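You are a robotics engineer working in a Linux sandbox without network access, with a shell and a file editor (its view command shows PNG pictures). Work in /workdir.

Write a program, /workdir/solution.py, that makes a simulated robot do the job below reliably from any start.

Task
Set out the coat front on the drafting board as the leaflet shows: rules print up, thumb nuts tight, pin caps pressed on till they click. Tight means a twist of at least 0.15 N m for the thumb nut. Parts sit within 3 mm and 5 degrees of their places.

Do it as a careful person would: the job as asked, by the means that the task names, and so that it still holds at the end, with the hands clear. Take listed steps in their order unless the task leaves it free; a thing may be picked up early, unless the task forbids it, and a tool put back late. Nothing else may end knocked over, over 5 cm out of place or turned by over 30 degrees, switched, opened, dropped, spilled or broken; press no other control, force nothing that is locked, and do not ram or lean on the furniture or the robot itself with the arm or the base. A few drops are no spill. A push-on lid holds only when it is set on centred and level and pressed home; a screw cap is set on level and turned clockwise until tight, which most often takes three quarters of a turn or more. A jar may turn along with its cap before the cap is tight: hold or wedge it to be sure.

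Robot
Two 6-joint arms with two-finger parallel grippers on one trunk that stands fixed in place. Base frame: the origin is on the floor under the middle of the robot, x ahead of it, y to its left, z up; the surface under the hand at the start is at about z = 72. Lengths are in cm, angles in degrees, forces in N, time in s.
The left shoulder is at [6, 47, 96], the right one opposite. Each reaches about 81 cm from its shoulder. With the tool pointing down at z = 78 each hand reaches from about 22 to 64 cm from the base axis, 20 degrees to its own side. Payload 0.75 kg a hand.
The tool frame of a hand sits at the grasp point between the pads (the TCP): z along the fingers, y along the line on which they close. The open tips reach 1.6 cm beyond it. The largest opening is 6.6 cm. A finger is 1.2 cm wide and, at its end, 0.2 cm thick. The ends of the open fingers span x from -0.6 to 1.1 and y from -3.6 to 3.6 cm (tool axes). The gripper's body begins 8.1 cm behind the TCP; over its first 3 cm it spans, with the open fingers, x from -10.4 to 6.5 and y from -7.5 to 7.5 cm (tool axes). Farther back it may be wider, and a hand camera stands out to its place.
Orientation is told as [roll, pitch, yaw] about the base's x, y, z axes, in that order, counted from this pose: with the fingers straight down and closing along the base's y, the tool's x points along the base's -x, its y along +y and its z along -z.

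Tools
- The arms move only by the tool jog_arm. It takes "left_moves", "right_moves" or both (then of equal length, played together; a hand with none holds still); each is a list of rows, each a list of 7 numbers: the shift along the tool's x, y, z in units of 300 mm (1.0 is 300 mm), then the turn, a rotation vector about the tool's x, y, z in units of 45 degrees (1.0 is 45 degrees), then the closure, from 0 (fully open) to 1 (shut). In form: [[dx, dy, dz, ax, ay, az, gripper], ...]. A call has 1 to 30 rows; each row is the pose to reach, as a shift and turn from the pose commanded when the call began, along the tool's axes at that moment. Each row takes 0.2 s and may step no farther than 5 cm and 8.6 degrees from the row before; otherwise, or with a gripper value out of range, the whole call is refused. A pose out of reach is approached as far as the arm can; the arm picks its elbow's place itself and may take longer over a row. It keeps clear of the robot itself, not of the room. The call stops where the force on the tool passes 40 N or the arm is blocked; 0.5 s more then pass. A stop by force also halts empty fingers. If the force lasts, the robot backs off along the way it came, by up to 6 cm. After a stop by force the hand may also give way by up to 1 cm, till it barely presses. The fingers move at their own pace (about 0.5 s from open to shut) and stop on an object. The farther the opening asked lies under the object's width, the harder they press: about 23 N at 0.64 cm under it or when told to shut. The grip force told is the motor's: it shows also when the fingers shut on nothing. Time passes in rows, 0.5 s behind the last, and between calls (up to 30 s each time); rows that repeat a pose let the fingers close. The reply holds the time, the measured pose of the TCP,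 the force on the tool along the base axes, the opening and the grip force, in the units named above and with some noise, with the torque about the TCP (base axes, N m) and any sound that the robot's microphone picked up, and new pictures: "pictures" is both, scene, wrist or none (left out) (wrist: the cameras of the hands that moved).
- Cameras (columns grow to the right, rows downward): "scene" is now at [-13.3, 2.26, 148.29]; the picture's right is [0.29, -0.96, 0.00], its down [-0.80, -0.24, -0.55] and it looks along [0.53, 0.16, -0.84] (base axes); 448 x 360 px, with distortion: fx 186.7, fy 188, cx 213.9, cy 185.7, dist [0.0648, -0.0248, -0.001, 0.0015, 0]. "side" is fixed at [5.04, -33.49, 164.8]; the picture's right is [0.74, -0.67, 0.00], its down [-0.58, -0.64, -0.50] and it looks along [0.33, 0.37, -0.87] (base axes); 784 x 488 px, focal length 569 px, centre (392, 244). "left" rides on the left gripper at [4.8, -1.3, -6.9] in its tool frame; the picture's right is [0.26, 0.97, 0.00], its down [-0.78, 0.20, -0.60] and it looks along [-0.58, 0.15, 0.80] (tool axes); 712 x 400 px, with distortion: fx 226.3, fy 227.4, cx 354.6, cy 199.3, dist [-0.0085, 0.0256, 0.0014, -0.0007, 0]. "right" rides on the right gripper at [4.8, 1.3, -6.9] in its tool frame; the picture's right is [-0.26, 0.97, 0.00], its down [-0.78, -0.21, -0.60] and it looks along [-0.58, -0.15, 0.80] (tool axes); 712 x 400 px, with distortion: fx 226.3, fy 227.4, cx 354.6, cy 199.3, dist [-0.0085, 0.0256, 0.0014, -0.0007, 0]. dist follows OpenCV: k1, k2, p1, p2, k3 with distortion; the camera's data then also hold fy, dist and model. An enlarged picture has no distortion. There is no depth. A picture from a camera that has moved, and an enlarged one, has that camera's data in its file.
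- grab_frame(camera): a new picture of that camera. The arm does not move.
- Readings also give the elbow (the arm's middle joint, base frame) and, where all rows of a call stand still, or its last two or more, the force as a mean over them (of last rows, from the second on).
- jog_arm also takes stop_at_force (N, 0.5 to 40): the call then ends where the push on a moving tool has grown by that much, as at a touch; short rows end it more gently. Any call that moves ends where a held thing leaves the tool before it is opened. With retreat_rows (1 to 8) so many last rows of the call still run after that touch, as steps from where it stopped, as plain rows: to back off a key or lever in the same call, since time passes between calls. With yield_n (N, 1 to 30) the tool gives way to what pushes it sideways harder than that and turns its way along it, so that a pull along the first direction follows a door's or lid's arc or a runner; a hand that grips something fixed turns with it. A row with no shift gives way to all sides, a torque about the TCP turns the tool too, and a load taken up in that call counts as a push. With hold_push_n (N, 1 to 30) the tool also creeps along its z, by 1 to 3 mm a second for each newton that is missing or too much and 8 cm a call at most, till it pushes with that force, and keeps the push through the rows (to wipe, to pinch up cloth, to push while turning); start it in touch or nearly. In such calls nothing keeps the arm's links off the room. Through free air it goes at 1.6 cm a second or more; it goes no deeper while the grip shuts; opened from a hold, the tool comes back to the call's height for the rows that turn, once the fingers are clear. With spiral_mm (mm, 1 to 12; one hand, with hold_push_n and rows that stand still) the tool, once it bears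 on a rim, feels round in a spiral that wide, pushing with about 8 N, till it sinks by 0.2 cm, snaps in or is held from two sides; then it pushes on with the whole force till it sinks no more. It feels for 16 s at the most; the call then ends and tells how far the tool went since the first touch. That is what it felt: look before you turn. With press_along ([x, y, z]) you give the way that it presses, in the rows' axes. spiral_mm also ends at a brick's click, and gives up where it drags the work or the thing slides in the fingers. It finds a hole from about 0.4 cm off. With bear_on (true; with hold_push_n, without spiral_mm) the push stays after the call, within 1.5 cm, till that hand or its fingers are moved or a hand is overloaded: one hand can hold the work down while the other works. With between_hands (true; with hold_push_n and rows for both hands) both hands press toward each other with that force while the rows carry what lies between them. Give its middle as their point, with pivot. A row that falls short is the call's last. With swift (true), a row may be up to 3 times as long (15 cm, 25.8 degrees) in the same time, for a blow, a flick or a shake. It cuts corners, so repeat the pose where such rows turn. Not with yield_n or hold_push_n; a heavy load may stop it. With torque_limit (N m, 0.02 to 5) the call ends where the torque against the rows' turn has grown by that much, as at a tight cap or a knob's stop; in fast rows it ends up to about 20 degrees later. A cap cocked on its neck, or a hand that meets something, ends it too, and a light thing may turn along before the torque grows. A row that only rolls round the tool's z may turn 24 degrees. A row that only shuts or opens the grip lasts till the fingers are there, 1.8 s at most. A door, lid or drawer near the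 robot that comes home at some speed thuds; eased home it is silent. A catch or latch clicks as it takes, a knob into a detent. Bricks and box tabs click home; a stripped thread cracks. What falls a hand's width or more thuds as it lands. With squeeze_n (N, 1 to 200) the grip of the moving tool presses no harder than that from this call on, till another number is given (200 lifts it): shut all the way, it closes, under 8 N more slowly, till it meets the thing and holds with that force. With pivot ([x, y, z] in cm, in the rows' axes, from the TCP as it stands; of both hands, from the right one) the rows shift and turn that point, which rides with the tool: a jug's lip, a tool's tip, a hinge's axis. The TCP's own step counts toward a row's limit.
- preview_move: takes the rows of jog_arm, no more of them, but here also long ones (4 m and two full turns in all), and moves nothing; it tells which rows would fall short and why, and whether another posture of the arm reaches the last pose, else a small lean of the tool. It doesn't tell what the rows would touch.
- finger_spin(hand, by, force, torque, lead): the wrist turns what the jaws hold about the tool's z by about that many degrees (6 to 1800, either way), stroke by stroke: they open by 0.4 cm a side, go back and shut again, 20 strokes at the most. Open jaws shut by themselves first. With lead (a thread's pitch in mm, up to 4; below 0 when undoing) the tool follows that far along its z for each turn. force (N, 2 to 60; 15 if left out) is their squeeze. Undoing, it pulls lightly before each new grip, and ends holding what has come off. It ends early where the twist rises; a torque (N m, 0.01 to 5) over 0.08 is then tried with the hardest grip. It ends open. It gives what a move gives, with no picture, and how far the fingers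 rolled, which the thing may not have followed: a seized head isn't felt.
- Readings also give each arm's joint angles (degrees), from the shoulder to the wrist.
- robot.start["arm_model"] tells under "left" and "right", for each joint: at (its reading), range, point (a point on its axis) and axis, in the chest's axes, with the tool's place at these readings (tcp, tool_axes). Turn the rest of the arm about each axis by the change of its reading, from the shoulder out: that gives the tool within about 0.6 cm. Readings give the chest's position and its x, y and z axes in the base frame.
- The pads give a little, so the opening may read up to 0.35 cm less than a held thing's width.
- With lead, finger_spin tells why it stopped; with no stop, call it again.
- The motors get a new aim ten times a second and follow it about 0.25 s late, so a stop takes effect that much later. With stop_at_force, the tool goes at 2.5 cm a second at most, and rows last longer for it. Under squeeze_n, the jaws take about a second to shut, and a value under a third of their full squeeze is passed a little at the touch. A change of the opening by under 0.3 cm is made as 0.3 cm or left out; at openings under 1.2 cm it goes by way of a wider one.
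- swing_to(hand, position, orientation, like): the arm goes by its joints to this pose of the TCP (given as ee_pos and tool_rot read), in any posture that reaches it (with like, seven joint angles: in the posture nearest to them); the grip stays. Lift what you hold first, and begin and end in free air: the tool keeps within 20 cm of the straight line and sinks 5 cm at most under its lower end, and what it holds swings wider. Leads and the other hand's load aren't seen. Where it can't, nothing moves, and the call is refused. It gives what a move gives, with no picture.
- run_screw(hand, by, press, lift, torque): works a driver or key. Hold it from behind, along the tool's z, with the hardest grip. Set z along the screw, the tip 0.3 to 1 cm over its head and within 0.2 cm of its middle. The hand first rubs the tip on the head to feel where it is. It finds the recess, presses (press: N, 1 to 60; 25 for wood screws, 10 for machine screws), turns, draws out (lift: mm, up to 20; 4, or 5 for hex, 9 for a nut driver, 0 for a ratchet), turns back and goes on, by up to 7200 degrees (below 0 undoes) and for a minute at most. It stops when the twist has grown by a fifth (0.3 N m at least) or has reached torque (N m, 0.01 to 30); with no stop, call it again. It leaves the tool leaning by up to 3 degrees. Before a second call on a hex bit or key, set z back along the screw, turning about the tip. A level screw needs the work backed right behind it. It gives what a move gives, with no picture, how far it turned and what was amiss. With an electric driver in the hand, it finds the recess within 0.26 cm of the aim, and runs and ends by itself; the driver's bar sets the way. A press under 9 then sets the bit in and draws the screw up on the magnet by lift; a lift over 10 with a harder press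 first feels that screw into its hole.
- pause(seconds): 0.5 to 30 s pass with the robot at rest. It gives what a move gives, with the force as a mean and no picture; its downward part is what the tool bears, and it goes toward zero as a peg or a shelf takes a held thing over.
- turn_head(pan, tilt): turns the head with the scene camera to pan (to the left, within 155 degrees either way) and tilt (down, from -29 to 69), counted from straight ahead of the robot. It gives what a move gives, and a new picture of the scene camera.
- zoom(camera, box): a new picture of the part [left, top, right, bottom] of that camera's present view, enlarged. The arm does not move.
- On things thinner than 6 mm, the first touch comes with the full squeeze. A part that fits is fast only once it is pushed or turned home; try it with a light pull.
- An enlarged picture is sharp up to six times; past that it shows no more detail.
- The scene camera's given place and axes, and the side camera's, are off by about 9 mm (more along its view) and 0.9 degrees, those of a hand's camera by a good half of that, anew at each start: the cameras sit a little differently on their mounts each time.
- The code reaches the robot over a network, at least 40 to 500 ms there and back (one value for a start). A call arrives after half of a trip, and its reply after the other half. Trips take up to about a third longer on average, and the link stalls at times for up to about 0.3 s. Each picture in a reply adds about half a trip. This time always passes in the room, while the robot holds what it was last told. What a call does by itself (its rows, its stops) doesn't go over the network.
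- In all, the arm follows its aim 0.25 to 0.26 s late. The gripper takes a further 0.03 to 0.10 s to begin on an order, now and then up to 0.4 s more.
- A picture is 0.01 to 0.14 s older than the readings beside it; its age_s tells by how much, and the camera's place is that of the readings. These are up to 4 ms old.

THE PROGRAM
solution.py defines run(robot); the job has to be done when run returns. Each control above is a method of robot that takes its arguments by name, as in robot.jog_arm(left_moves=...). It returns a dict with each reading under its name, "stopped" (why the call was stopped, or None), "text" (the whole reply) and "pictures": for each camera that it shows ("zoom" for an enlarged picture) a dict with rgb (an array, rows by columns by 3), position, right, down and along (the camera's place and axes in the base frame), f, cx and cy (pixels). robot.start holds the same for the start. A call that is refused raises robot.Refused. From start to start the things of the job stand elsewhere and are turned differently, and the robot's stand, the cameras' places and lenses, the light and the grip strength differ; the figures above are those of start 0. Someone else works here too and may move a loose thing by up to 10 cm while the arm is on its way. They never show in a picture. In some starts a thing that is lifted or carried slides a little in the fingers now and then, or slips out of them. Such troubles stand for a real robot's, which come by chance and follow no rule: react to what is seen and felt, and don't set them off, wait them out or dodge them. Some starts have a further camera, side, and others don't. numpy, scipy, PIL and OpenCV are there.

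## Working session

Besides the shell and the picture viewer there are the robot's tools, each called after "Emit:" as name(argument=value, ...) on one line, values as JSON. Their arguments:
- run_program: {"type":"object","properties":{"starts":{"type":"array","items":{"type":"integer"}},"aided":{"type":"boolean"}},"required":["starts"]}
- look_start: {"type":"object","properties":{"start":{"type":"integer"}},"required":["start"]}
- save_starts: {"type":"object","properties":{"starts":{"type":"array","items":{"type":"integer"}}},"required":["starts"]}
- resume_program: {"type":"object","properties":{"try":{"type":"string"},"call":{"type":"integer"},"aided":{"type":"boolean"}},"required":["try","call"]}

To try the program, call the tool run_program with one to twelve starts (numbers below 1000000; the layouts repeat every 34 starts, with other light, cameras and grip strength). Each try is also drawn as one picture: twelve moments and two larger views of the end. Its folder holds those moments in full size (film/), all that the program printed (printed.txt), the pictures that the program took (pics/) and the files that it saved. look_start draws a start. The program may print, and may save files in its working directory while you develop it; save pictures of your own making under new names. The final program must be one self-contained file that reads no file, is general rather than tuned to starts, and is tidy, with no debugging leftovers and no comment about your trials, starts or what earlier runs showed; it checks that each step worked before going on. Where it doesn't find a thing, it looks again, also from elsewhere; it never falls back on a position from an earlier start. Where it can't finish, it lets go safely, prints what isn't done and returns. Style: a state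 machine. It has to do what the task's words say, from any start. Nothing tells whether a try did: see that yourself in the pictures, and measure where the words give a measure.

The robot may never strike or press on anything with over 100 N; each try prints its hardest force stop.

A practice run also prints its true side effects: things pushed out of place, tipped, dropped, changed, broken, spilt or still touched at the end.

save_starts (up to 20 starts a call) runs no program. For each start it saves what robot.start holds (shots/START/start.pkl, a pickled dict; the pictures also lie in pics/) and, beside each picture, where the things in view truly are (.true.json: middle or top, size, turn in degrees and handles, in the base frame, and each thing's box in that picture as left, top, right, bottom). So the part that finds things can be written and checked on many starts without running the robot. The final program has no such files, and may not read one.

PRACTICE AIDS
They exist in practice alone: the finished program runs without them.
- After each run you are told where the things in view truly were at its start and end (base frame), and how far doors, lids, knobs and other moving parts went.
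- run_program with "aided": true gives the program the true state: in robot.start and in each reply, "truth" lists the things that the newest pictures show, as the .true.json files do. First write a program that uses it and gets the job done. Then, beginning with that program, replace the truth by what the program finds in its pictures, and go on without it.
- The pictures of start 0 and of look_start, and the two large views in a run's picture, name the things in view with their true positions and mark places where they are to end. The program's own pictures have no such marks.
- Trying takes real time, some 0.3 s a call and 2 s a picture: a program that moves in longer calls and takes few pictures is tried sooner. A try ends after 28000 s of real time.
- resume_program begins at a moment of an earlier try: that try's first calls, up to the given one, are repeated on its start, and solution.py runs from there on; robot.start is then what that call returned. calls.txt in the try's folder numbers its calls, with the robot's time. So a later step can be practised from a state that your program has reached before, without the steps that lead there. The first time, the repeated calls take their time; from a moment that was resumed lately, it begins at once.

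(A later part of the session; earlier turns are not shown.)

```bash
cd /workdir && ls && wc -l src/*.py && cat src/10_geometry.py && cat build.py
```

```text
build.py
dev
pics
runs
shots
solution.py
src
start0
tmp
  161 src/10_geometry.py
  132 src/20_view.py
   76 src/30_board.py
  269 src/40_arm.py
   87 src/45_setup.py
  293 src/50_parts.py
   74 src/debug.py
 1092 total
import cv2
import numpy as np

cv2.setNumThreads(1)

# ----------------------------------------------------------------------------
# Rigid-body helpers (cm, radians; a twist is a shift and a turn in world axes)
# ----------------------------------------------------------------------------

DEG = np.pi / 180
UP = np.array([0.0, 0.0, 1.0])
DOWNWARD = np.diag([-1.0, 1.0, -1.0])


def pose(R=np.eye(3), p=(0, 0, 0)):
    T = np.eye(4)
    T[:3, :3], T[:3, 3] = R, p
    return T


def inv(T):
    return pose(T[:3, :3].T, -T[:3, :3].T @ T[:3, 3])


def apply(T, points):
    return np.asarray(points, float) @ T[:3, :3].T + T[:3, 3]


def turn(vector):
    return cv2.Rodrigues(np.array(vector, float))[0]


def rot(axis, angle):
    """Rotation about axis 0, 1 or 2, for one angle or an array of them."""
    R = np.zeros(np.shape(angle) + (3, 3))
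    i, j = (axis + 1) % 3, (axis + 2) % 3
    R[..., axis, axis] = 1
    R[..., i, i] = R[..., j, j] = np.cos(angle)
    R[..., j, i] = np.sin(angle)
    R[..., i, j] = -np.sin(angle)
    return R


def rotvec(R):
    sine = np.array([R[2, 1] - R[1, 2], R[0, 2] - R[2, 0], R[1, 0] - R[0, 1]]) / 2
    size, cosine = np.linalg.norm(sine), (np.trace(R) - 1) / 2
    if cosine < -0.9:
        return cv2.Rodrigues(np.ascontiguousarray(R))[0].ravel()
    return sine * np.arctan2(size, cosine) / max(size, 1e-12)


def nudged(T, twist):
    return pose(turn(twist[3:]) @ T[:3, :3], T[:3, 3] + twist[:3])


def twist_between(A, B):
    return np.r_[B[:3, 3] - A[:3, 3], rotvec(B[:3, :3] @ A[:3, :3].T)]


def shifted(T, shift):
    return pose(T[:3, :3], T[:3, 3] + shift)


def raised(T, height):
    return shifted(T, height * UP)


def flat(x, y, z, yaw=0.0):
    return pose(rot(2, yaw), (x, y, z))


def heading(vector):
    return np.arctan2(vector[1], vector[0])


def wrap(angle):
    return (angle + np.pi) % (2 * np.pi) - np.pi


def tool_down(yaw, tilt=0.0):
    """Fingers down, their tips swung out by tilt toward the heading yaw."""
    return rot(2, yaw) @ rot(1, -np.asarray(tilt)) @ DOWNWARD


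def twists_about(centre, axes, point):
    """Twists at point (columns) for unit shifts along, and turns about, axes through centre."""
    J = np.zeros((6, 6))
    J[:3, :3] = J[3:, 3:] = axes
    J[:3, 3:] = np.cross(axes.T, point - centre).T
    return J


def stiffness(cm, degrees):
    """Information matrix of a pose that is known to within so many cm and degrees."""
    return np.diag(np.r_[np.ones(3) * cm, np.ones(3) * degrees * DEG] ** -2.0)


# ----------------------------------------------------------------------------
# Arm kinematics. Joints: azimuth, shoulder, elbow, forearm roll, wrist, hand roll
# ----------------------------------------------------------------------------

UPPER_ARM = np.array([5.955, 0.0, 30.0])
FOREARM, HAND = 30.0, 19.97
FLANGE = np.array([[0.0, 0, 1], [0, 1, 0], [-1, 0, 0]])
TIP, PAD = 1.6, 0.33  # the middle of the fingertips, along the tool's z and x


def forward(shoulder, q):
    """The tool's pose, and a point on and the direction of each joint's axis."""
    base = rot(2, q[0])
    upper = base @ rot(1, q[1])
    fore = upper @ rot(1, q[2] - np.pi / 2) @ rot(0, q[3])
    hand = fore @ rot(1, q[4]) @ rot(0, q[5])
    elbow = shoulder + upper @ UPPER_ARM
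    wrist = elbow + FOREARM * fore[:, 0]
    points = np.array([shoulder, shoulder, elbow, wrist, wrist, wrist])
    axes = np.array([UP, base[:, 1], base[:, 1], fore[:, 0], fore[:, 1], hand[:, 0]])
    return pose(hand @ FLANGE, wrist + HAND * hand[:, 0]), points, axes


def inverse(shoulder, T, bend=1.0):
    """Elbow-up joint angles, and the wrist's distance from the shoulder, for one pose or many."""
    d = T[..., :3, 3] - HAND * T[..., :3, 2] - shoulder
    span, upper = np.linalg.norm(d, axis=-1), np.linalg.norm(UPPER_ARM)
    offset = np.arctan2(UPPER_ARM[0], UPPER_ARM[2])
    fold = np.arccos(np.clip((span ** 2 - upper ** 2 - FOREARM ** 2) / (2 * upper * FOREARM), -1, 1))
    azimuth = np.arctan2(d[..., 1], d[..., 0])
    pitch = (np.arctan2(np.hypot(d[..., 0], d[..., 1]), d[..., 2]) - offset
             - np.arctan2(FOREARM * np.sin(fold), upper + FOREARM * np.cos(fold)))
    fore = rot(2, azimuth) @ rot(1, pitch + fold + offset - np.pi / 2)
    W = np.swapaxes(fore, -1, -2) @ T[..., :3, :3] @ FLANGE.T
    return np.stack([azimuth, pitch, fold + offset,
                     np.arctan2(bend * W[..., 1, 0], -bend * W[..., 2, 0]),
                     bend * np.arccos(np.clip(W[..., 0, 0], -1, 1)),
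                     np.arctan2(bend * W[..., 0, 1], bend * W[..., 0, 2])], -1), span


# Sections of a finger: tool z, half its width, and its inner and outer face beyond half the opening.
FINGER = np.array([[-8.1, 2.7, 0.9, 2.7], [-4.5, 2.8, 0.62, 2.6], [-2.0, 1.85, 0.36, 1.7],
                   [0.0, 1.1, 0.16, 0.8], [TIP, 0.58, 0.0, 0.25]])


def finger_section(z):
    return [np.interp(z, FINGER[:, 0], FINGER[:, k]) for k in (1, 2, 3)]


def grid(*axes):
    return np.stack(np.meshgrid(*axes, indexing='ij'), -1).reshape(-1, len(axes))


def gripper_points(opening):
    """Points on the outside of the gripper, in the tool frame."""
    fingers = []
    for z in (TIP, 1.0, 0.3, -0.5, -1.4, -2.4, -3.4, -4.5):
        half, inner, outer = finger_section(z)
        faces = opening / 2 + np.array([inner, outer])
        fingers.append(grid(PAD + half * np.linspace(-1, 1, 3 if z > 0 else 4), np.r_[faces, -faces], [z]))
    return np.vstack(fingers + [grid([-3.3, 3.3], np.linspace(-7.5, 7.5, 11), [-8.1]),
                                grid([5.0, 6.6], [-2.5, -1, 1, 2.5], [-6.8, -8.4]),
                                grid([-10.8, -8], [-2.3, 0, 2.3], [-10, -14]),
                                grid([-3.5, 3.5], [-3.5, 3.5], [-12, -22])])
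import sys,glob,re
# build.py [experiment.py | --final]: joins src/NN_*.py into solution.py
text=''.join(open(f).read() for f in sorted(glob.glob('/workdir/src/[0-9]*.py')))
arg=sys.argv[1] if len(sys.argv)>1 else ''
if arg=='--final':
    text=''.join(l for l in text.splitlines(True) if not l.rstrip().endswith('#D'))
else:
    text+=open('/workdir/src/debug.py').read()
    open('/workdir/dev/lib.py','w').write(text)
    if arg: text+='\n'+(open('/workdir/dev/x_base.py').read() if 'main' not in arg else '')+open(arg).read()
open('/workdir/solution.py','w').write(text)
compile(text,'solution.py','exec')
print(len(text.splitlines()),'lines')
```

```bash
cd /workdir && cat src/20_view.py src/30_board.py
```

```text
# ----------------------------------------------------------------------------
# Pictures, and fitting a model's edges to them
# ----------------------------------------------------------------------------

class View:
    """A picture with its camera's pose; for a hand camera also the hand's."""

    def __init__(self, picture):
        self.rgb = np.ascontiguousarray(picture['rgb'])
        self.focal = np.array([picture['f'], picture.get('fy', picture['f'])])
        self.centre = np.array([picture['cx'], picture['cy']]) - 0.5
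        self.dist = np.array(picture.get('dist', np.zeros(5)), float)
        u, _, vt = np.linalg.svd(np.array([picture[k] for k in ('right', 'down', 'along')], float).T)
        self.told = self.camera = pose(u @ vt, picture['position'])
        self.tool = self.opening = self.q = None
        self.log = np.log(self.rgb.astype(np.float32) + 12)

    def project(self, points):
        P = apply(inv(self.camera), points)
        depth = np.maximum(P[..., 2], 0.01)
        x, y, k = P[..., 0] / depth, P[..., 1] / depth, self.dist
        r = np.minimum(x * x + y * y, 4)
        gain = 1 + r * (k[0] + r * k[1])
        bend = (x * x + y * y) < 4
        return np.stack([x * gain + bend * (2 * k[2] * x * y + k[3] * (r + 2 * x * x)),
                         y * gain + bend * (k[2] * (r + 2 * y * y) + 2 * k[3] * x * y)], -1) * self.focal + self.centre

    def behind_fingers(self, points, margin):
        tool = inv(self.tool)
        start, eye = apply(tool, points), apply(tool, self.camera[:3, 3])
        depth = np.linspace(TIP, eye[2] + 0.3, 28)
        share = (depth - start[:, 2:]) / (eye[2] - start[:, 2:])
        x, y = (start[:, k:k + 1] + share * (eye[k] - start[:, k:k + 1]) for k in (0, 1))
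        x, y = np.abs(x - PAD), np.abs(y) - self.opening / 2
        half, inner, outer = finger_section(depth)
        return ((share > 0) & (x < half + margin) & (y > inner - margin) & (y < outer + margin)).any(1)

    def shows(self, points, margin=0.15):
        """Which points lie inside the picture, and not behind this hand's own fingers."""
        u = self.project(points)
        seen = ((u > 3) & (u < np.array(self.rgb.shape[1::-1]) - 4)).all(-1)
        if self.tool is not None and seen.any():
            seen[seen] = ~self.behind_fingers(np.asarray(points)[seen], margin)
        return seen

    def sample(self, image, pixels):
        pixels = np.clip(pixels, -9, 9999).astype(np.float32)
        return cv2.remap(image, pixels[..., 0], pixels[..., 1], cv2.INTER_LINEAR, borderMode=cv2.BORDER_REPLICATE)

    def plan(self, image, centre, half, scale):
        """The level square around centre seen from above (rows along x), and its points."""
        steps = np.arange(-round(half * scale), round(half * scale) + 1) / scale
        points = grid(steps, steps, [0]).reshape(len(steps), len(steps), 3) + centre
        return self.sample(image, self.project(points)), points


class Fit:
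    """A pose fitted to a picture, with its information matrix and the share of edges that agree."""

    def __init__(self, T, information=np.zeros((6, 6)), kinds=np.zeros(0, int), agrees=np.zeros(0, bool)):
        self.T, self.information, self.kinds, self.agrees = T, information, kinds, agrees
        self.seen, self.agreeing = len(agrees), int(agrees.sum())
        self.share = self.agreeing / max(self.seen, 1)
        self.merit = self.in_sight = 0.0


def fit_edges(view, model, T, prior, reaches, anchor=None):
    """Moves the pose T until the model's edges lie on the picture's.

    The model gives edge points with their direction and outward normal, and scores the
    profiles across them. prior ties the pose to anchor; reaches are search widths in pixels.
    """
    anchor = T if anchor is None else anchor
    for reach in reaches:
        points, along, outward, kinds = model.edges(view, T)
        if len(points) < 6:
            return Fit(T)
        world = apply(T, points)
        pixels = view.project(world)
        slope = np.stack([view.project(world + 1e-3 * e) - pixels for e in np.eye(3)], -1) * 1e3
        tangent = np.einsum('nij,nj->ni', slope, along @ T[:3, :3].T)
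        tangent /= np.linalg.norm(tangent, axis=1, keepdims=True) + 1e-9
        normal = tangent[:, ::-1] * [-1, 1]
        scale = np.einsum('ni,nij,nj->n', normal, slope, outward @ T[:3, :3].T)
        normal *= np.where(scale < 0, -1, 1)[:, None]
        offsets = np.arange(-reach - 6, reach + 6.1, 0.5)
        line = pixels[:, None] + normal[:, None] * offsets[:, None]
        profiles = sum(view.sample(model.image(view), line + side * tangent[:, None]) for side in (-1, 0, 1)) / 3
        score, strength = model.score(profiles, np.arange(12, len(offsets) - 12), kinds, np.abs(scale))
        before, at, after = score[:, :-2], score[:, 1:-1], score[:, 2:]
        peaks = np.where((at >= before) & (at > after), strength[:, 1:-1], 0)
        places = offsets[13:-13] + 0.25 * np.clip((after - before) / np.maximum(2 * at - before - after, 1e-6), -1, 1)
        gradient = np.einsum('ni,nij->nj', normal, slope)
        spread, rows = max(0.3 * reach, 0.8), np.arange(len(points))
        for _ in range(4):
            world = apply(T, points)
            now = ((view.project(world) - pixels) * normal).sum(1)
            votes = peaks * np.exp(-0.5 * ((places - now[:, None]) / spread) ** 2)
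            best = votes.argmax(1)
            miss, vote = places[rows, best] - now, votes[rows, best]
            weight = vote / (vote + 0.15) / (spread ** 2 + miss ** 2)
            J = np.c_[gradient, np.cross(world - T[:3, 3], gradient)]
            information = J.T @ (J * weight[:, None])
            T = nudged(T, np.linalg.solve(information + prior, J.T @ (weight * miss) + prior @ twist_between(T, anchor)))
    agrees = (vote > 0.1) & (np.abs(miss) < 1.0 + view.focal[0] / 2000)
    fit = Fit(T, information, kinds, agrees)
    fit.marks = (view.project(apply(T, points)), agrees)  #D
    return fit


def polyline(corners, step, closed=False):
    """Evenly spaced points along a plane polyline with their direction and right-hand normal."""
    corners = np.array(corners, float)
    pieces = []
    for a, b in zip(corners, np.roll(corners, -1, 0)[:None if closed else -1]):
        length = np.linalg.norm(b - a)
        count = max(1, round(length / step))
        d = (b - a) / length
        xy = a + (np.arange(count)[:, None] + 0.5) / count * (b - a)
        pieces.append(np.c_[xy, np.tile([0, d[0], d[1], 0, d[1], -d[0], 0], (count, 1))])
    return np.vstack(pieces)


def circle(centre, radius, count, start=0.0, sweep=2 * np.pi):
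    angles = start + sweep * np.arange(count) / count
    return np.array(centre) + radius * np.c_[np.cos(angles), np.sin(angles)]


def rectangle(centre, length, width):
    return np.array(centre) + np.array([[1, 1], [-1, 1], [-1, -1], [1, -1]]) * [length / 2, width / 2]


# ----------------------------------------------------------------------------
# The drafting board. Its frame: middle of the top face, x toward TOP, y toward the labels
# ----------------------------------------------------------------------------

TABLE_Z, BOARD_Z = 72.0, 74.0
BOARD_SIZE = (34.0, 24.0)
TOP, CHEST, WAIST, POCKET, SIDE, FRONT = 13.5, 2.1, -7.1, -12.5, 6.5, -6.5
PINS = {(TOP, SIDE): 2.3, (TOP, -0.4): 2.3, (TOP, FRONT): 1.8, (CHEST, SIDE): 2.3, (CHEST, FRONT): 1.8,
        (WAIST, SIDE): 1.8, (WAIST, FRONT): 2.3, (POCKET, SIDE): 1.8, (POCKET, FRONT): 1.8}
STUDS = [pin for pin in PINS if pin[0] in (TOP, POCKET) and pin[1] in (SIDE, FRONT)]
BUTTONHOLES = [(-2.5, -9.8), (-8.8, -9.8)]
PRINTED = ([[(x, -8.5), (x, 9.0)] for x in (TOP, CHEST, WAIST, POCKET)]
           + [[(-16.0, y), (15.5, y)] for y in (SIDE, FRONT)] + [[(WAIST, FRONT), (TOP, -0.4)]])
LABELS = [rectangle((x, 10.4), 4.4, 1.8) for x in (CHEST, WAIST)]


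class Board:
    """The board's printed lines and outline as an edge model."""
    LINE, RIM, PATCH = range(3)

    def __init__(self):
        self.T = None
        self.covers = []
        groups = ([(polyline(line, 0.4), self.LINE) for line in PRINTED]
                  + [(polyline(rectangle((0, 0), *BOARD_SIZE), 0.6, True), self.RIM)]
                  + [(polyline(label, 0.4, True), self.PATCH) for label in LABELS[1:]]
                  + [(polyline(circle(hole, 0.45, 10), 1, True), self.PATCH) for hole in BUTTONHOLES])
        samples = np.vstack([group for group, _ in groups])
        kinds = np.concatenate([np.full(len(group), kind) for group, kind in groups])
        free = np.linalg.norm(samples[:, None, :2] - np.array(list(PINS)), axis=2).min(1) > 0.9
        self.samples, self.kinds = samples[free], kinds[free]

    def image(self, view):
        return view.log[..., 0]

    def edges(self, view, T):
        points = self.samples[:, :3]
        keep = view.shows(apply(T, points), 0.3)
        if self.covers and keep.any():
            hidden = np.zeros(view.rgb.shape[:2], np.uint8)
            for shape, where in self.covers:
                shape.paint(hidden, view, where)
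            u = view.project(apply(T, points[keep])).astype(int)
            keep[keep] = cv2.dilate(hidden, np.ones((9, 9)))[u[:, 1], u[:, 0]] == 0
        return points[keep], self.samples[keep, 3:6], self.samples[keep, 6:], self.kinds[keep]

    def score(self, profiles, at, kinds, scale):
        rows = np.arange(len(profiles))[:, None]
        smooth, total = cv2.blur(profiles, (3, 1)), np.cumsum(profiles, 1)
        wide = np.clip(np.round(0.16 * scale + 3), 3, 10).astype(int)[:, None]
        core = np.maximum(wide // 2 - 1, 1)
        middle = (total[rows, at + core] - total[rows, at - core - 1]) / (2 * core + 1)
        left, right = smooth[rows, at - wide], smooth[rows, at + wide]
        line = (left + right) / 2 - middle - 0.3 * np.abs(left - right)
        level = np.exp(smooth)
        step = (level[:, at - 2] - level[:, at + 2]) / np.maximum(level[:, at - 6], level[:, at + 6])
        score = np.choose(kinds[:, None], [line, step, -step])
        return score, np.clip((score - 0.05) / 0.2, 0, 1)

    def guesses(self, view, centre, half):
        """Poses of the board in the square around centre, by matching its drawing; best first."""
        scale = 3
        plan, points = view.plan(cv2.GaussianBlur(self.image(view), (0, 0), 0.7), centre, half, scale)
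        plan = np.clip(cv2.GaussianBlur(plan - cv2.medianBlur(plan, 5), (0, 0), 1), -0.1, 0.02)
        ink = self.samples[self.kinds == self.LINE, :2]
        found, size = [], 19 * scale
        for yaw in np.arange(0, 360, 3) * DEG:
            drawing = np.zeros((2 * size + 1, 2 * size + 1), np.float32)
            spots = np.round(ink @ rot(2, yaw)[:2, :2].T * scale).astype(int) + size
            drawing[spots[:, 0], spots[:, 1]] = -1
            match = cv2.matchTemplate(plan, cv2.GaussianBlur(drawing, (0, 0), 1), cv2.TM_CCOEFF_NORMED)
            row, column = np.unravel_index(match.argmax(), match.shape)
            found.append((match.max(), flat(*points[row + size, column + size], yaw)))
        return [T for _, T in sorted(found, key=lambda entry: -entry[0])]
```

```bash
cd /workdir && cat src/40_arm.py src/45_setup.py
```

```text
# ----------------------------------------------------------------------------
# One arm: calibration against the board, and motion that allows for joint friction
# ----------------------------------------------------------------------------

FULL_OPENING = 6.6
WRIST_SPAN = 60.2


class Calibration:
    """Joint offsets, camera mount and base offset of one arm, from its pictures of the board."""
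    SPREAD = np.r_[np.full(6, 2.5 * DEG), np.full(3, 0.5), np.full(3, 0.6 * DEG),
                   1.5, 1.5, 1.0, 0.4 * DEG, 0.4 * DEG, 2 * DEG]
    MISFIT = np.linalg.inv(stiffness(0.04, 0.1))

    def __init__(self, shoulder):
        self.shoulder = shoulder
        self.x = np.zeros(18)
        self.sightings = []
        self.local = None

    def base(self):
        return nudged(flat(*self.shoulder), self.x[12:]) @ flat(*-self.shoulder)

    def modelled(self, q):
        return self.base() @ forward(self.shoulder, q + self.x[:6])[0]

    def leftover(self, T):
        """What the last picture showed beyond the model; it fades with the distance from there."""
        if self.local is None:
            return np.zeros(6)
        where, twist = self.local
        apart = twist_between(where, T)
        return twist * np.exp(-(apart[:3] @ apart[:3]) / 12 ** 2 - (apart[3:] @ apart[3:]) / 0.5 ** 2)

    def tool(self, q):
        T = self.modelled(q)
        return nudged(T, self.leftover(T))

    def joints(self, T, bend=1.0):
        """The joint readings at which the tool truly has the pose T."""
        plain = inv(self.base()) @ nudged(T, -self.leftover(T))
        return inverse(self.shoulder, plain, bend)[0] - self.x[:6]

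    def camera(self, tool, mount):
        return tool @ mount @ nudged(np.eye(4), self.x[6:12])

    def compare(self, sighting, board):
        """How far a sighting puts the board off, the derivative of that, and its uncertainty."""
        q, mount, seen, covariance = sighting
        base, origin = self.base(), board[:3, 3]
        tool, points, axes = forward(self.shoulder, q + self.x[:6])
        tool, points, axes = base @ tool, apply(base, points), axes @ base[:3, :3].T
        camera = self.camera(tool, mount)
        J = np.hstack([np.vstack([np.cross(axes, origin - points).T, axes.T]),
                       twists_about(camera[:3, 3], camera[:3, :3], origin),
                       twists_about(self.shoulder, np.eye(3), origin)])
        lever = twists_about(tool[:3, 3], np.eye(3), origin)
        weight = np.linalg.inv(covariance + lever @ self.MISFIT @ lever.T)
        return twist_between(camera @ seen, board), J, weight, lever

    def learn(self, view, fit, board):
        covariance = np.linalg.inv(fit.information + stiffness(20, 60))
        sighting = (view.q, view.mount, inv(view.camera) @ fit.T, covariance)
        self.sightings = self.sightings[:14] + self.sightings[14:][-40:] + [sighting]
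        for _ in range(3 if len(self.sightings) < 14 else 1):
            A, b = np.diag(self.SPREAD ** -2), -self.x / self.SPREAD ** 2
            for each in self.sightings:
                miss, J, weight, _ = self.compare(each, board)
                trust = 1 if len(self.sightings) < 4 else 1 / (1 + miss @ weight @ miss / 30)
                A += trust * J.T @ weight @ J
                b += trust * J.T @ weight @ miss
            self.x = self.x + np.linalg.solve(A, b)
        miss, _, weight, lever = self.compare(sighting, board)
        self.local = self.modelled(view.q), self.MISFIT @ lever.T @ weight @ miss


class Slack:
    """How far each joint's command must lead it: its sag under gravity, and friction against its motion."""

    def __init__(self):
        self.x = np.array([[0, 0, -1.3, 0.3], [0, -1.2, -1.3, 0.7], [0, -0.3, 0, 0.45],
                           [0, 0, 0, 0.15], [0, -0.3, 0, 0.15], [0, 0, 0, 0.25]])[:, [0, 1, 3]] * DEG
        self.P = np.tile(np.diag(np.array([0.05, 0.3, 0.15]) * DEG) ** 2, (6, 1, 1))

    def terms(self, shoulder, q, sense):
        tool, points, axes = forward(shoulder, q)
        masses = [(points[2], 1.0, 2), (points[3], 1.0, 3), ((points[3] + tool[:3, 3]) / 2, 1.6, 5)]
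        load = sum(weight * (np.arange(6) < carried_by) * np.einsum('ij,ij->i', axes, np.cross(at - points, -UP))
                   for at, weight, carried_by in masses)
        return np.c_[np.ones(6), load / [1, 150, 60, 16, 16, 1], sense]

    def lead(self, terms):
        return (self.x * terms).sum(1)

    def learn(self, terms, lead, joints):
        for j in np.flatnonzero(joints):
            self.P[j, 0, 0] += (0.05 * DEG) ** 2
            spread = self.P[j] @ terms[j]
            gain = spread / (terms[j] @ spread + (0.1 * DEG) ** 2)
            self.x[j] += gain * (lead[j] - self.x[j] @ terms[j])
            self.P[j] -= np.outer(gain, spread)

    def forget(self):
        self.x[:, 0] = 0
        self.P[:, 0, :] = self.P[:, :, 0] = 0
        self.P[:, 0, 0] = (self.x[:, 2] + 0.1 * DEG) ** 2


class Arm:
    """Moves one hand to true poses, and takes pictures with it."""

    def __init__(self, robot, name, board):
        self.robot, self.name, self.board = robot, name, board
        self.side = 1 if name == 'left' else -1
        self.shoulder = np.array([6.0, 47.0 * self.side, 96.0])
        self.calibration, self.slack = Calibration(self.shoulder), Slack()
        self.closure = 0.0
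        self.read(robot.start)
        self.lose_command()

    def read(self, reply):
        self.reply = reply
        roll, pitch, yaw = np.array(reply[self.name + '_tool_rot']) * DEG
        self.told = pose(rot(2, yaw) @ rot(1, pitch) @ rot(0, roll) @ DOWNWARD, reply[self.name + '_ee_pos'])
        q = np.array(reply[self.name + '_joint angles'])[[0, 1, 3, 4, 5, 6]] * DEG
        q[[0, 3, 5]] *= -self.side
        exact = inverse(self.shoulder, self.told, np.copysign(1, q[4]))[0]
        self.q = exact if np.abs(exact - q).max() < 0.6 * DEG else q
        self.opening = reply[self.name + '_opening']
        self.force = np.array(reply[self.name + '_contact_force'])

    def call(self, control, **arguments):
        self.read(getattr(self.robot, control)(**arguments))
        return self.reply

    def lose_command(self):
        """After the robot has set the command itself, it is estimated anew from the readings."""
        self.slack.forget()
        self.command = self.q + self.slack.lead(self.slack.terms(self.shoulder, self.q, np.zeros(6)))

    @property
    def tool(self):
        return self.calibration.tool(self.q)

    def set_opening(self, opening):
        self.closure = float(np.clip(1 - opening / FULL_OPENING, 0, 1))

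    def play(self, commands, **options):
        """Sends joint commands as rows of jog_arm; False if the call was cut short."""
        while len(commands):
            start = inv(forward(self.shoulder, self.command)[0])
            steps = [start @ forward(self.shoulder, q)[0] for q in commands[:30]]
            rows = [np.r_[T[:3, 3] / 30, rotvec(T[:3, :3]) / (45 * DEG), self.closure].tolist() for T in steps]
            reply = self.call('jog_arm', **{self.name + '_moves': rows}, **options)
            self.command, commands = commands[:30][-1], commands[30:]
            if reply['stopped'] or 'out of reach' in reply['text'] or 'hold_push_n' in options:
                self.lose_command()
                return False
        return True

    def route(self, start, goal, pace):
        """Joint angles along a straight line of the TCP, one for each row, easing out at the end."""
        A, B = forward(self.shoulder, start)[0], forward(self.shoulder, goal)[0]
        way = twist_between(A, B)
        length = max(np.linalg.norm(way[:3]) / pace, np.linalg.norm(way[3:]) / (6.5 * DEG),
                     np.abs(goal - start)[[0, 3, 4, 5]].sum() / (7.5 * DEG))
        if length <= 0.35:
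            return [goal]
        count = int(np.ceil(length + 1.2))
        steps = np.minimum(1, np.minimum(np.arange(count) * 0.5 + 0.6, np.arange(count)[::-1] * 0.5 + 0.25))
        path = []
        for share in np.cumsum(steps)[:-1] / steps.sum():
            between = start + share * (goal - start)
            T = forward(self.shoulder, between)[0]
            T[:3, 3] = A[:3, 3] + share * way[:3]
            wrist = T[:3, 3] - HAND * T[:3, 2] - self.shoulder
            T[:3, 3] -= wrist * max(0, 1 - WRIST_SPAN / np.linalg.norm(wrist))
            q = inverse(self.shoulder, T, np.copysign(1, between[4]))[0]
            path.append(between + wrap(q - between))
        return path + [goal]

    def move(self, *goals, pace=4.0, touching=False, dwell=0, **options):
        """Goes through the true tool poses given; pace is in cm for each row."""
        path, before = [self.q], self.q
        for goal in goals:
            target = self.calibration.joints(goal)
            target[2] = max(target[2], 20 * DEG)
            path += self.route(path[-1], target, pace)
        lead, moved, commands = self.command - self.q, np.zeros(6, bool), []
        for previous, q in zip(path, path[1:]):
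            moving = np.abs(q - previous) > 0.025 * DEG
            terms = self.slack.terms(self.shoulder, q, np.sign(q - previous))
            lead = np.where(moving, self.slack.lead(terms), lead)
            moved = moving
            commands.append(q + lead)
        whole = self.play(self.within_limits(commands) + commands[-1:] * dwell, **options)
        if whole and not touching:
            self.slack.learn(terms, self.command - self.q, moved)
        trace_move(self, before, path[-1], terms, moved, whole and not touching)  #D
        return whole

    def within_limits(self, commands):
        """Halves the steps that are too long for one row."""
        result, waiting = [self.command], commands[::-1]
        while waiting:
            way = twist_between(forward(self.shoulder, result[-1])[0], forward(self.shoulder, waiting[-1])[0])
            if np.linalg.norm(way[:3]) < 4.7 and np.linalg.norm(way[3:]) < 8 * DEG:
                result.append(waiting.pop())
            else:
                waiting.append((result[-1] + waiting[-1]) / 2)
        return result[1:]

    def settle(self, goal, cm=0.08, degrees=0.6, tries=6):
        """Corrects the pose until the readings agree with the goal."""
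        for _ in range(tries):
            miss = twist_between(self.tool, goal)
            if np.linalg.norm(miss[:3]) < cm and np.linalg.norm(miss[3:]) < degrees * DEG:
                return True
            self.move(goal, pace=1.0)
        return False

    def wait(self, rows=1, **options):
        return self.play([self.command] * rows, **options)

    def swing(self, T):
        """Goes by the joints to a pose as the robot reads it; this also makes the command known."""
        R = T[:3, :3] @ DOWNWARD
        angles = np.array([np.arctan2(R[2, 1], R[2, 2]), -np.arcsin(R[2, 0]), np.arctan2(R[1, 0], R[0, 0])])
        q = inverse(self.shoulder, T)[0]
        like = np.insert(q * [-self.side, 1, 1, -self.side, 1, -self.side], 2, 0)
        self.call('swing_to', hand=self.name, position=T[:3, 3].tolist(),
                  orientation=(angles / DEG).tolist(), like=(like / DEG).tolist())
        self.command = q

    def place_view(self, view):
        view.tool = self.calibration.tool(view.q)
        view.camera = self.calibration.camera(view.tool, view.mount)

    def snapshot(self):
        """The hand camera's view, from the last reply if that has one."""
        if self.name not in self.reply.get('pictures', {}):
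            self.wait(pictures='wrist')
        view = View(self.reply.pop('pictures')[self.name])
        view.q, view.opening = self.q, self.opening
        view.mount = inv(forward(self.shoulder, self.q)[0]) @ view.told
        self.place_view(view)
        return view

    def enlarge(self, view, point, radius):
        """An enlarged picture of what lies within radius of a point; the hand has not moved since view."""
        half = np.clip(radius * view.focal[0] / max(apply(inv(view.camera), point)[2], 3), 34, 150) * np.array([1.78, 1])
        corner = np.clip(view.project(point) - half, 0, np.array(view.rgb.shape[1::-1]) - 2 * half)
        box = np.r_[corner, corner + 2 * half].astype(int).tolist()
        close = View(self.robot.zoom(camera=self.name, box=box)['pictures']['zoom'])
        drift = view.camera @ inv(view.told) @ close.told @ inv(view.camera)
        close.camera, close.tool, close.opening = drift @ view.camera, drift @ view.tool, view.opening
        return close

    def look(self):
        """A view whose camera pose is corrected by the board, if enough of that is in sight."""
        view = self.snapshot()
        fit = fit_edges(view, self.board, self.board.T, stiffness(0.5, 1.0), (6, 3, 2))
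        if fit.agreeing > 40 and fit.share > 0.55:
            self.calibration.learn(view, fit, self.board.T)
            self.place_view(view)
        view.board_fit = fit  #D
        return view


def comfortable(q, span, longest=59.5):
    """Whether postures keep away from the joints' ends and from the singular ones."""
    return ((span < longest) & (np.abs(q[..., 0]) < 150 * DEG) & (q[..., 1] > -70 * DEG) & (q[..., 1] < 68.5 * DEG)
            & (q[..., 2] < 160 * DEG) & (np.abs(q[..., 3]) < 120 * DEG) & (q[..., 4] > 14 * DEG)
            & (q[..., 4] < 120 * DEG) & (np.abs(q[..., 5]) < 168 * DEG))


def poses(R, p):
    T = np.zeros(np.broadcast_shapes(R.shape[:-2], p.shape[:-1]) + (4, 4))
    T[..., :3, :3], T[..., :3, 3], T[..., 3, 3] = R, p, 1
    return T


def carry(T, points):
    """The points under each of many poses."""
    return points @ np.swapaxes(T[..., :3, :3], -1, -2) + T[..., None, :3, 3]


def find_board(robot, board):
    """Finds the board with the head camera; the world frame is then tied to this pose."""
    for pan, tilt in ((10, 52), (-20, 50), (35, 50), (5, 38)):
        wide = View(robot.turn_head(pan=pan, tilt=tilt)['pictures']['scene'])
        size = np.array(wide.rgb.shape[1::-1])
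        for y in (14, -14, 42):
            centre = np.array([46.0, y, BOARD_Z])
            corner = np.clip(wide.project(centre) - size / 5, 0, size * 0.6)
            box = np.r_[corner, corner + size * 0.4].astype(int).tolist()
            view = View(robot.zoom(camera='scene', box=box)['pictures']['zoom'])
            for guess in board.guesses(view, centre, 42)[:4]:
                fit = fit_edges(view, board, guess, stiffness(1, 1), (8, 4, 2))
                log('board', fit.seen, fit.agreeing, fit.T[:3, 3], heading(fit.T[:2, 0]) / DEG)  #D
                if fit.agreeing > 230 and fit.share > 0.55:
                    board.T = flat(*fit.T[:2, 3], BOARD_Z, heading(fit.T[:2, 0]))
                    return True
    return False


def viewpoints(arm, mount, count):
    """Widely differing, safe tool poses from which the hand camera sees the board."""
    random, board, n = np.random.default_rng(0), arm.board.T, 6000
    ys = sorted([board[1, 3] - 6 * arm.side, 46 * arm.side if arm.side > 0 else -30])
    places = random.uniform([26, ys[0], 82], [board[0, 3] + 4, ys[1], 102], (n, 3))
    angles = random.uniform([-180, -20, -20], [180, 45, 20], (n, 3)) * DEG
    T = poses(tool_down(angles[:, 0], angles[:, 1]) @ rot(0, angles[:, 2]), places)
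    q, span = inverse(arm.shoulder, T)
    good = comfortable(q, span, 57.5) & (np.abs(q[:, 3]) < 60 * DEG) & (q[:, 4] > 25 * DEG)
    T, q = T[good], q[good]
    body = carry(T, gripper_points(FULL_OPENING)[::2])
    rear = (board[:2, :2] @ rectangle((0, 0), *BOARD_SIZE).T)[0].max() + board[0, 3]
    good = ((body[..., 2] > 81) & (body[..., 0] < rear - 2) & ((body[..., 0] > 23) | (body[..., 2] > 90))).all(1)
    marks = apply(board, grid(np.linspace(-15, 15, 5), np.linspace(-10, 10, 4), [0]))
    cameras = T @ mount
    seen = np.einsum('nji,nmj->nmi', cameras[:, :3, :3], marks - cameras[:, None, :3, 3])
    x, y = (seen[..., k] / np.maximum(seen[..., 2], 0.01) for k in (0, 1))
    in_sight = ((np.abs(x) < 1.25) & (y > -0.83) & ((y < -0.1) | ((np.abs(x) < 0.35) & (y < 0.6)))).mean(1)
    sight_line = cameras[:, :3, 3] - board[:3, 3]
    distance = np.linalg.norm(sight_line, axis=1)
    good &= (in_sight > 0.65) & (sight_line[:, 2] > 0.55 * distance) & (distance < 46)
    T, q = T[good], q[good] * [2, 2, 1.5, 1, 1, 0.6]
    chosen = [np.argmin((distance - 30 * in_sight)[good])]
    while len(chosen) < min(count, len(T)):
        chosen.append(np.linalg.norm(q[:, None] - q[chosen], axis=2).min(1).argmax())
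    tour = chosen[:1]
    while len(tour) < len(chosen):
        tour.append(min(set(chosen) - set(tour), key=lambda k: np.abs(q[k] - q[tour[-1]]).max()))
    return T[tour]


def calibrate(arm):
    """Shows the board to the hand camera from many postures; False if too few views fit."""
    random = np.random.default_rng(0)
    for T in viewpoints(arm, arm.snapshot().mount, 14):
        arm.move(T, pictures='wrist')
        view = arm.snapshot()
        doubt = 1 / (1 + len(arm.calibration.sightings))
        for attempt in range(25):
            jolt = np.zeros(6) if attempt == 0 else random.normal(size=6) * [2, 2, 1, 0.03, 0.03, 0.05] * doubt ** 0.5
            reaches = (28, 14, 7, 3, 2) if doubt > 0.2 or attempt else (10, 5, 3, 2)
            fit = fit_edges(view, arm.board, nudged(arm.board.T, jolt), stiffness(1, 2), reaches)
            if fit.agreeing > 120 and fit.share > 0.7:
                arm.calibration.learn(view, fit, arm.board.T)
                break
        if attempt: log(keep(view, 'cal_' + arm.name, fit), arm.name, 'cal', attempt, fit.seen, fit.agreeing)  #D
    log(arm.name, 'x', arm.calibration.x[:6] / DEG, tw(arm.calibration.x[6:12]), tw(arm.calibration.x[12:]), '\n', arm.slack.x.T / DEG)  #D
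    return len(arm.calibration.sightings) >= 7
```

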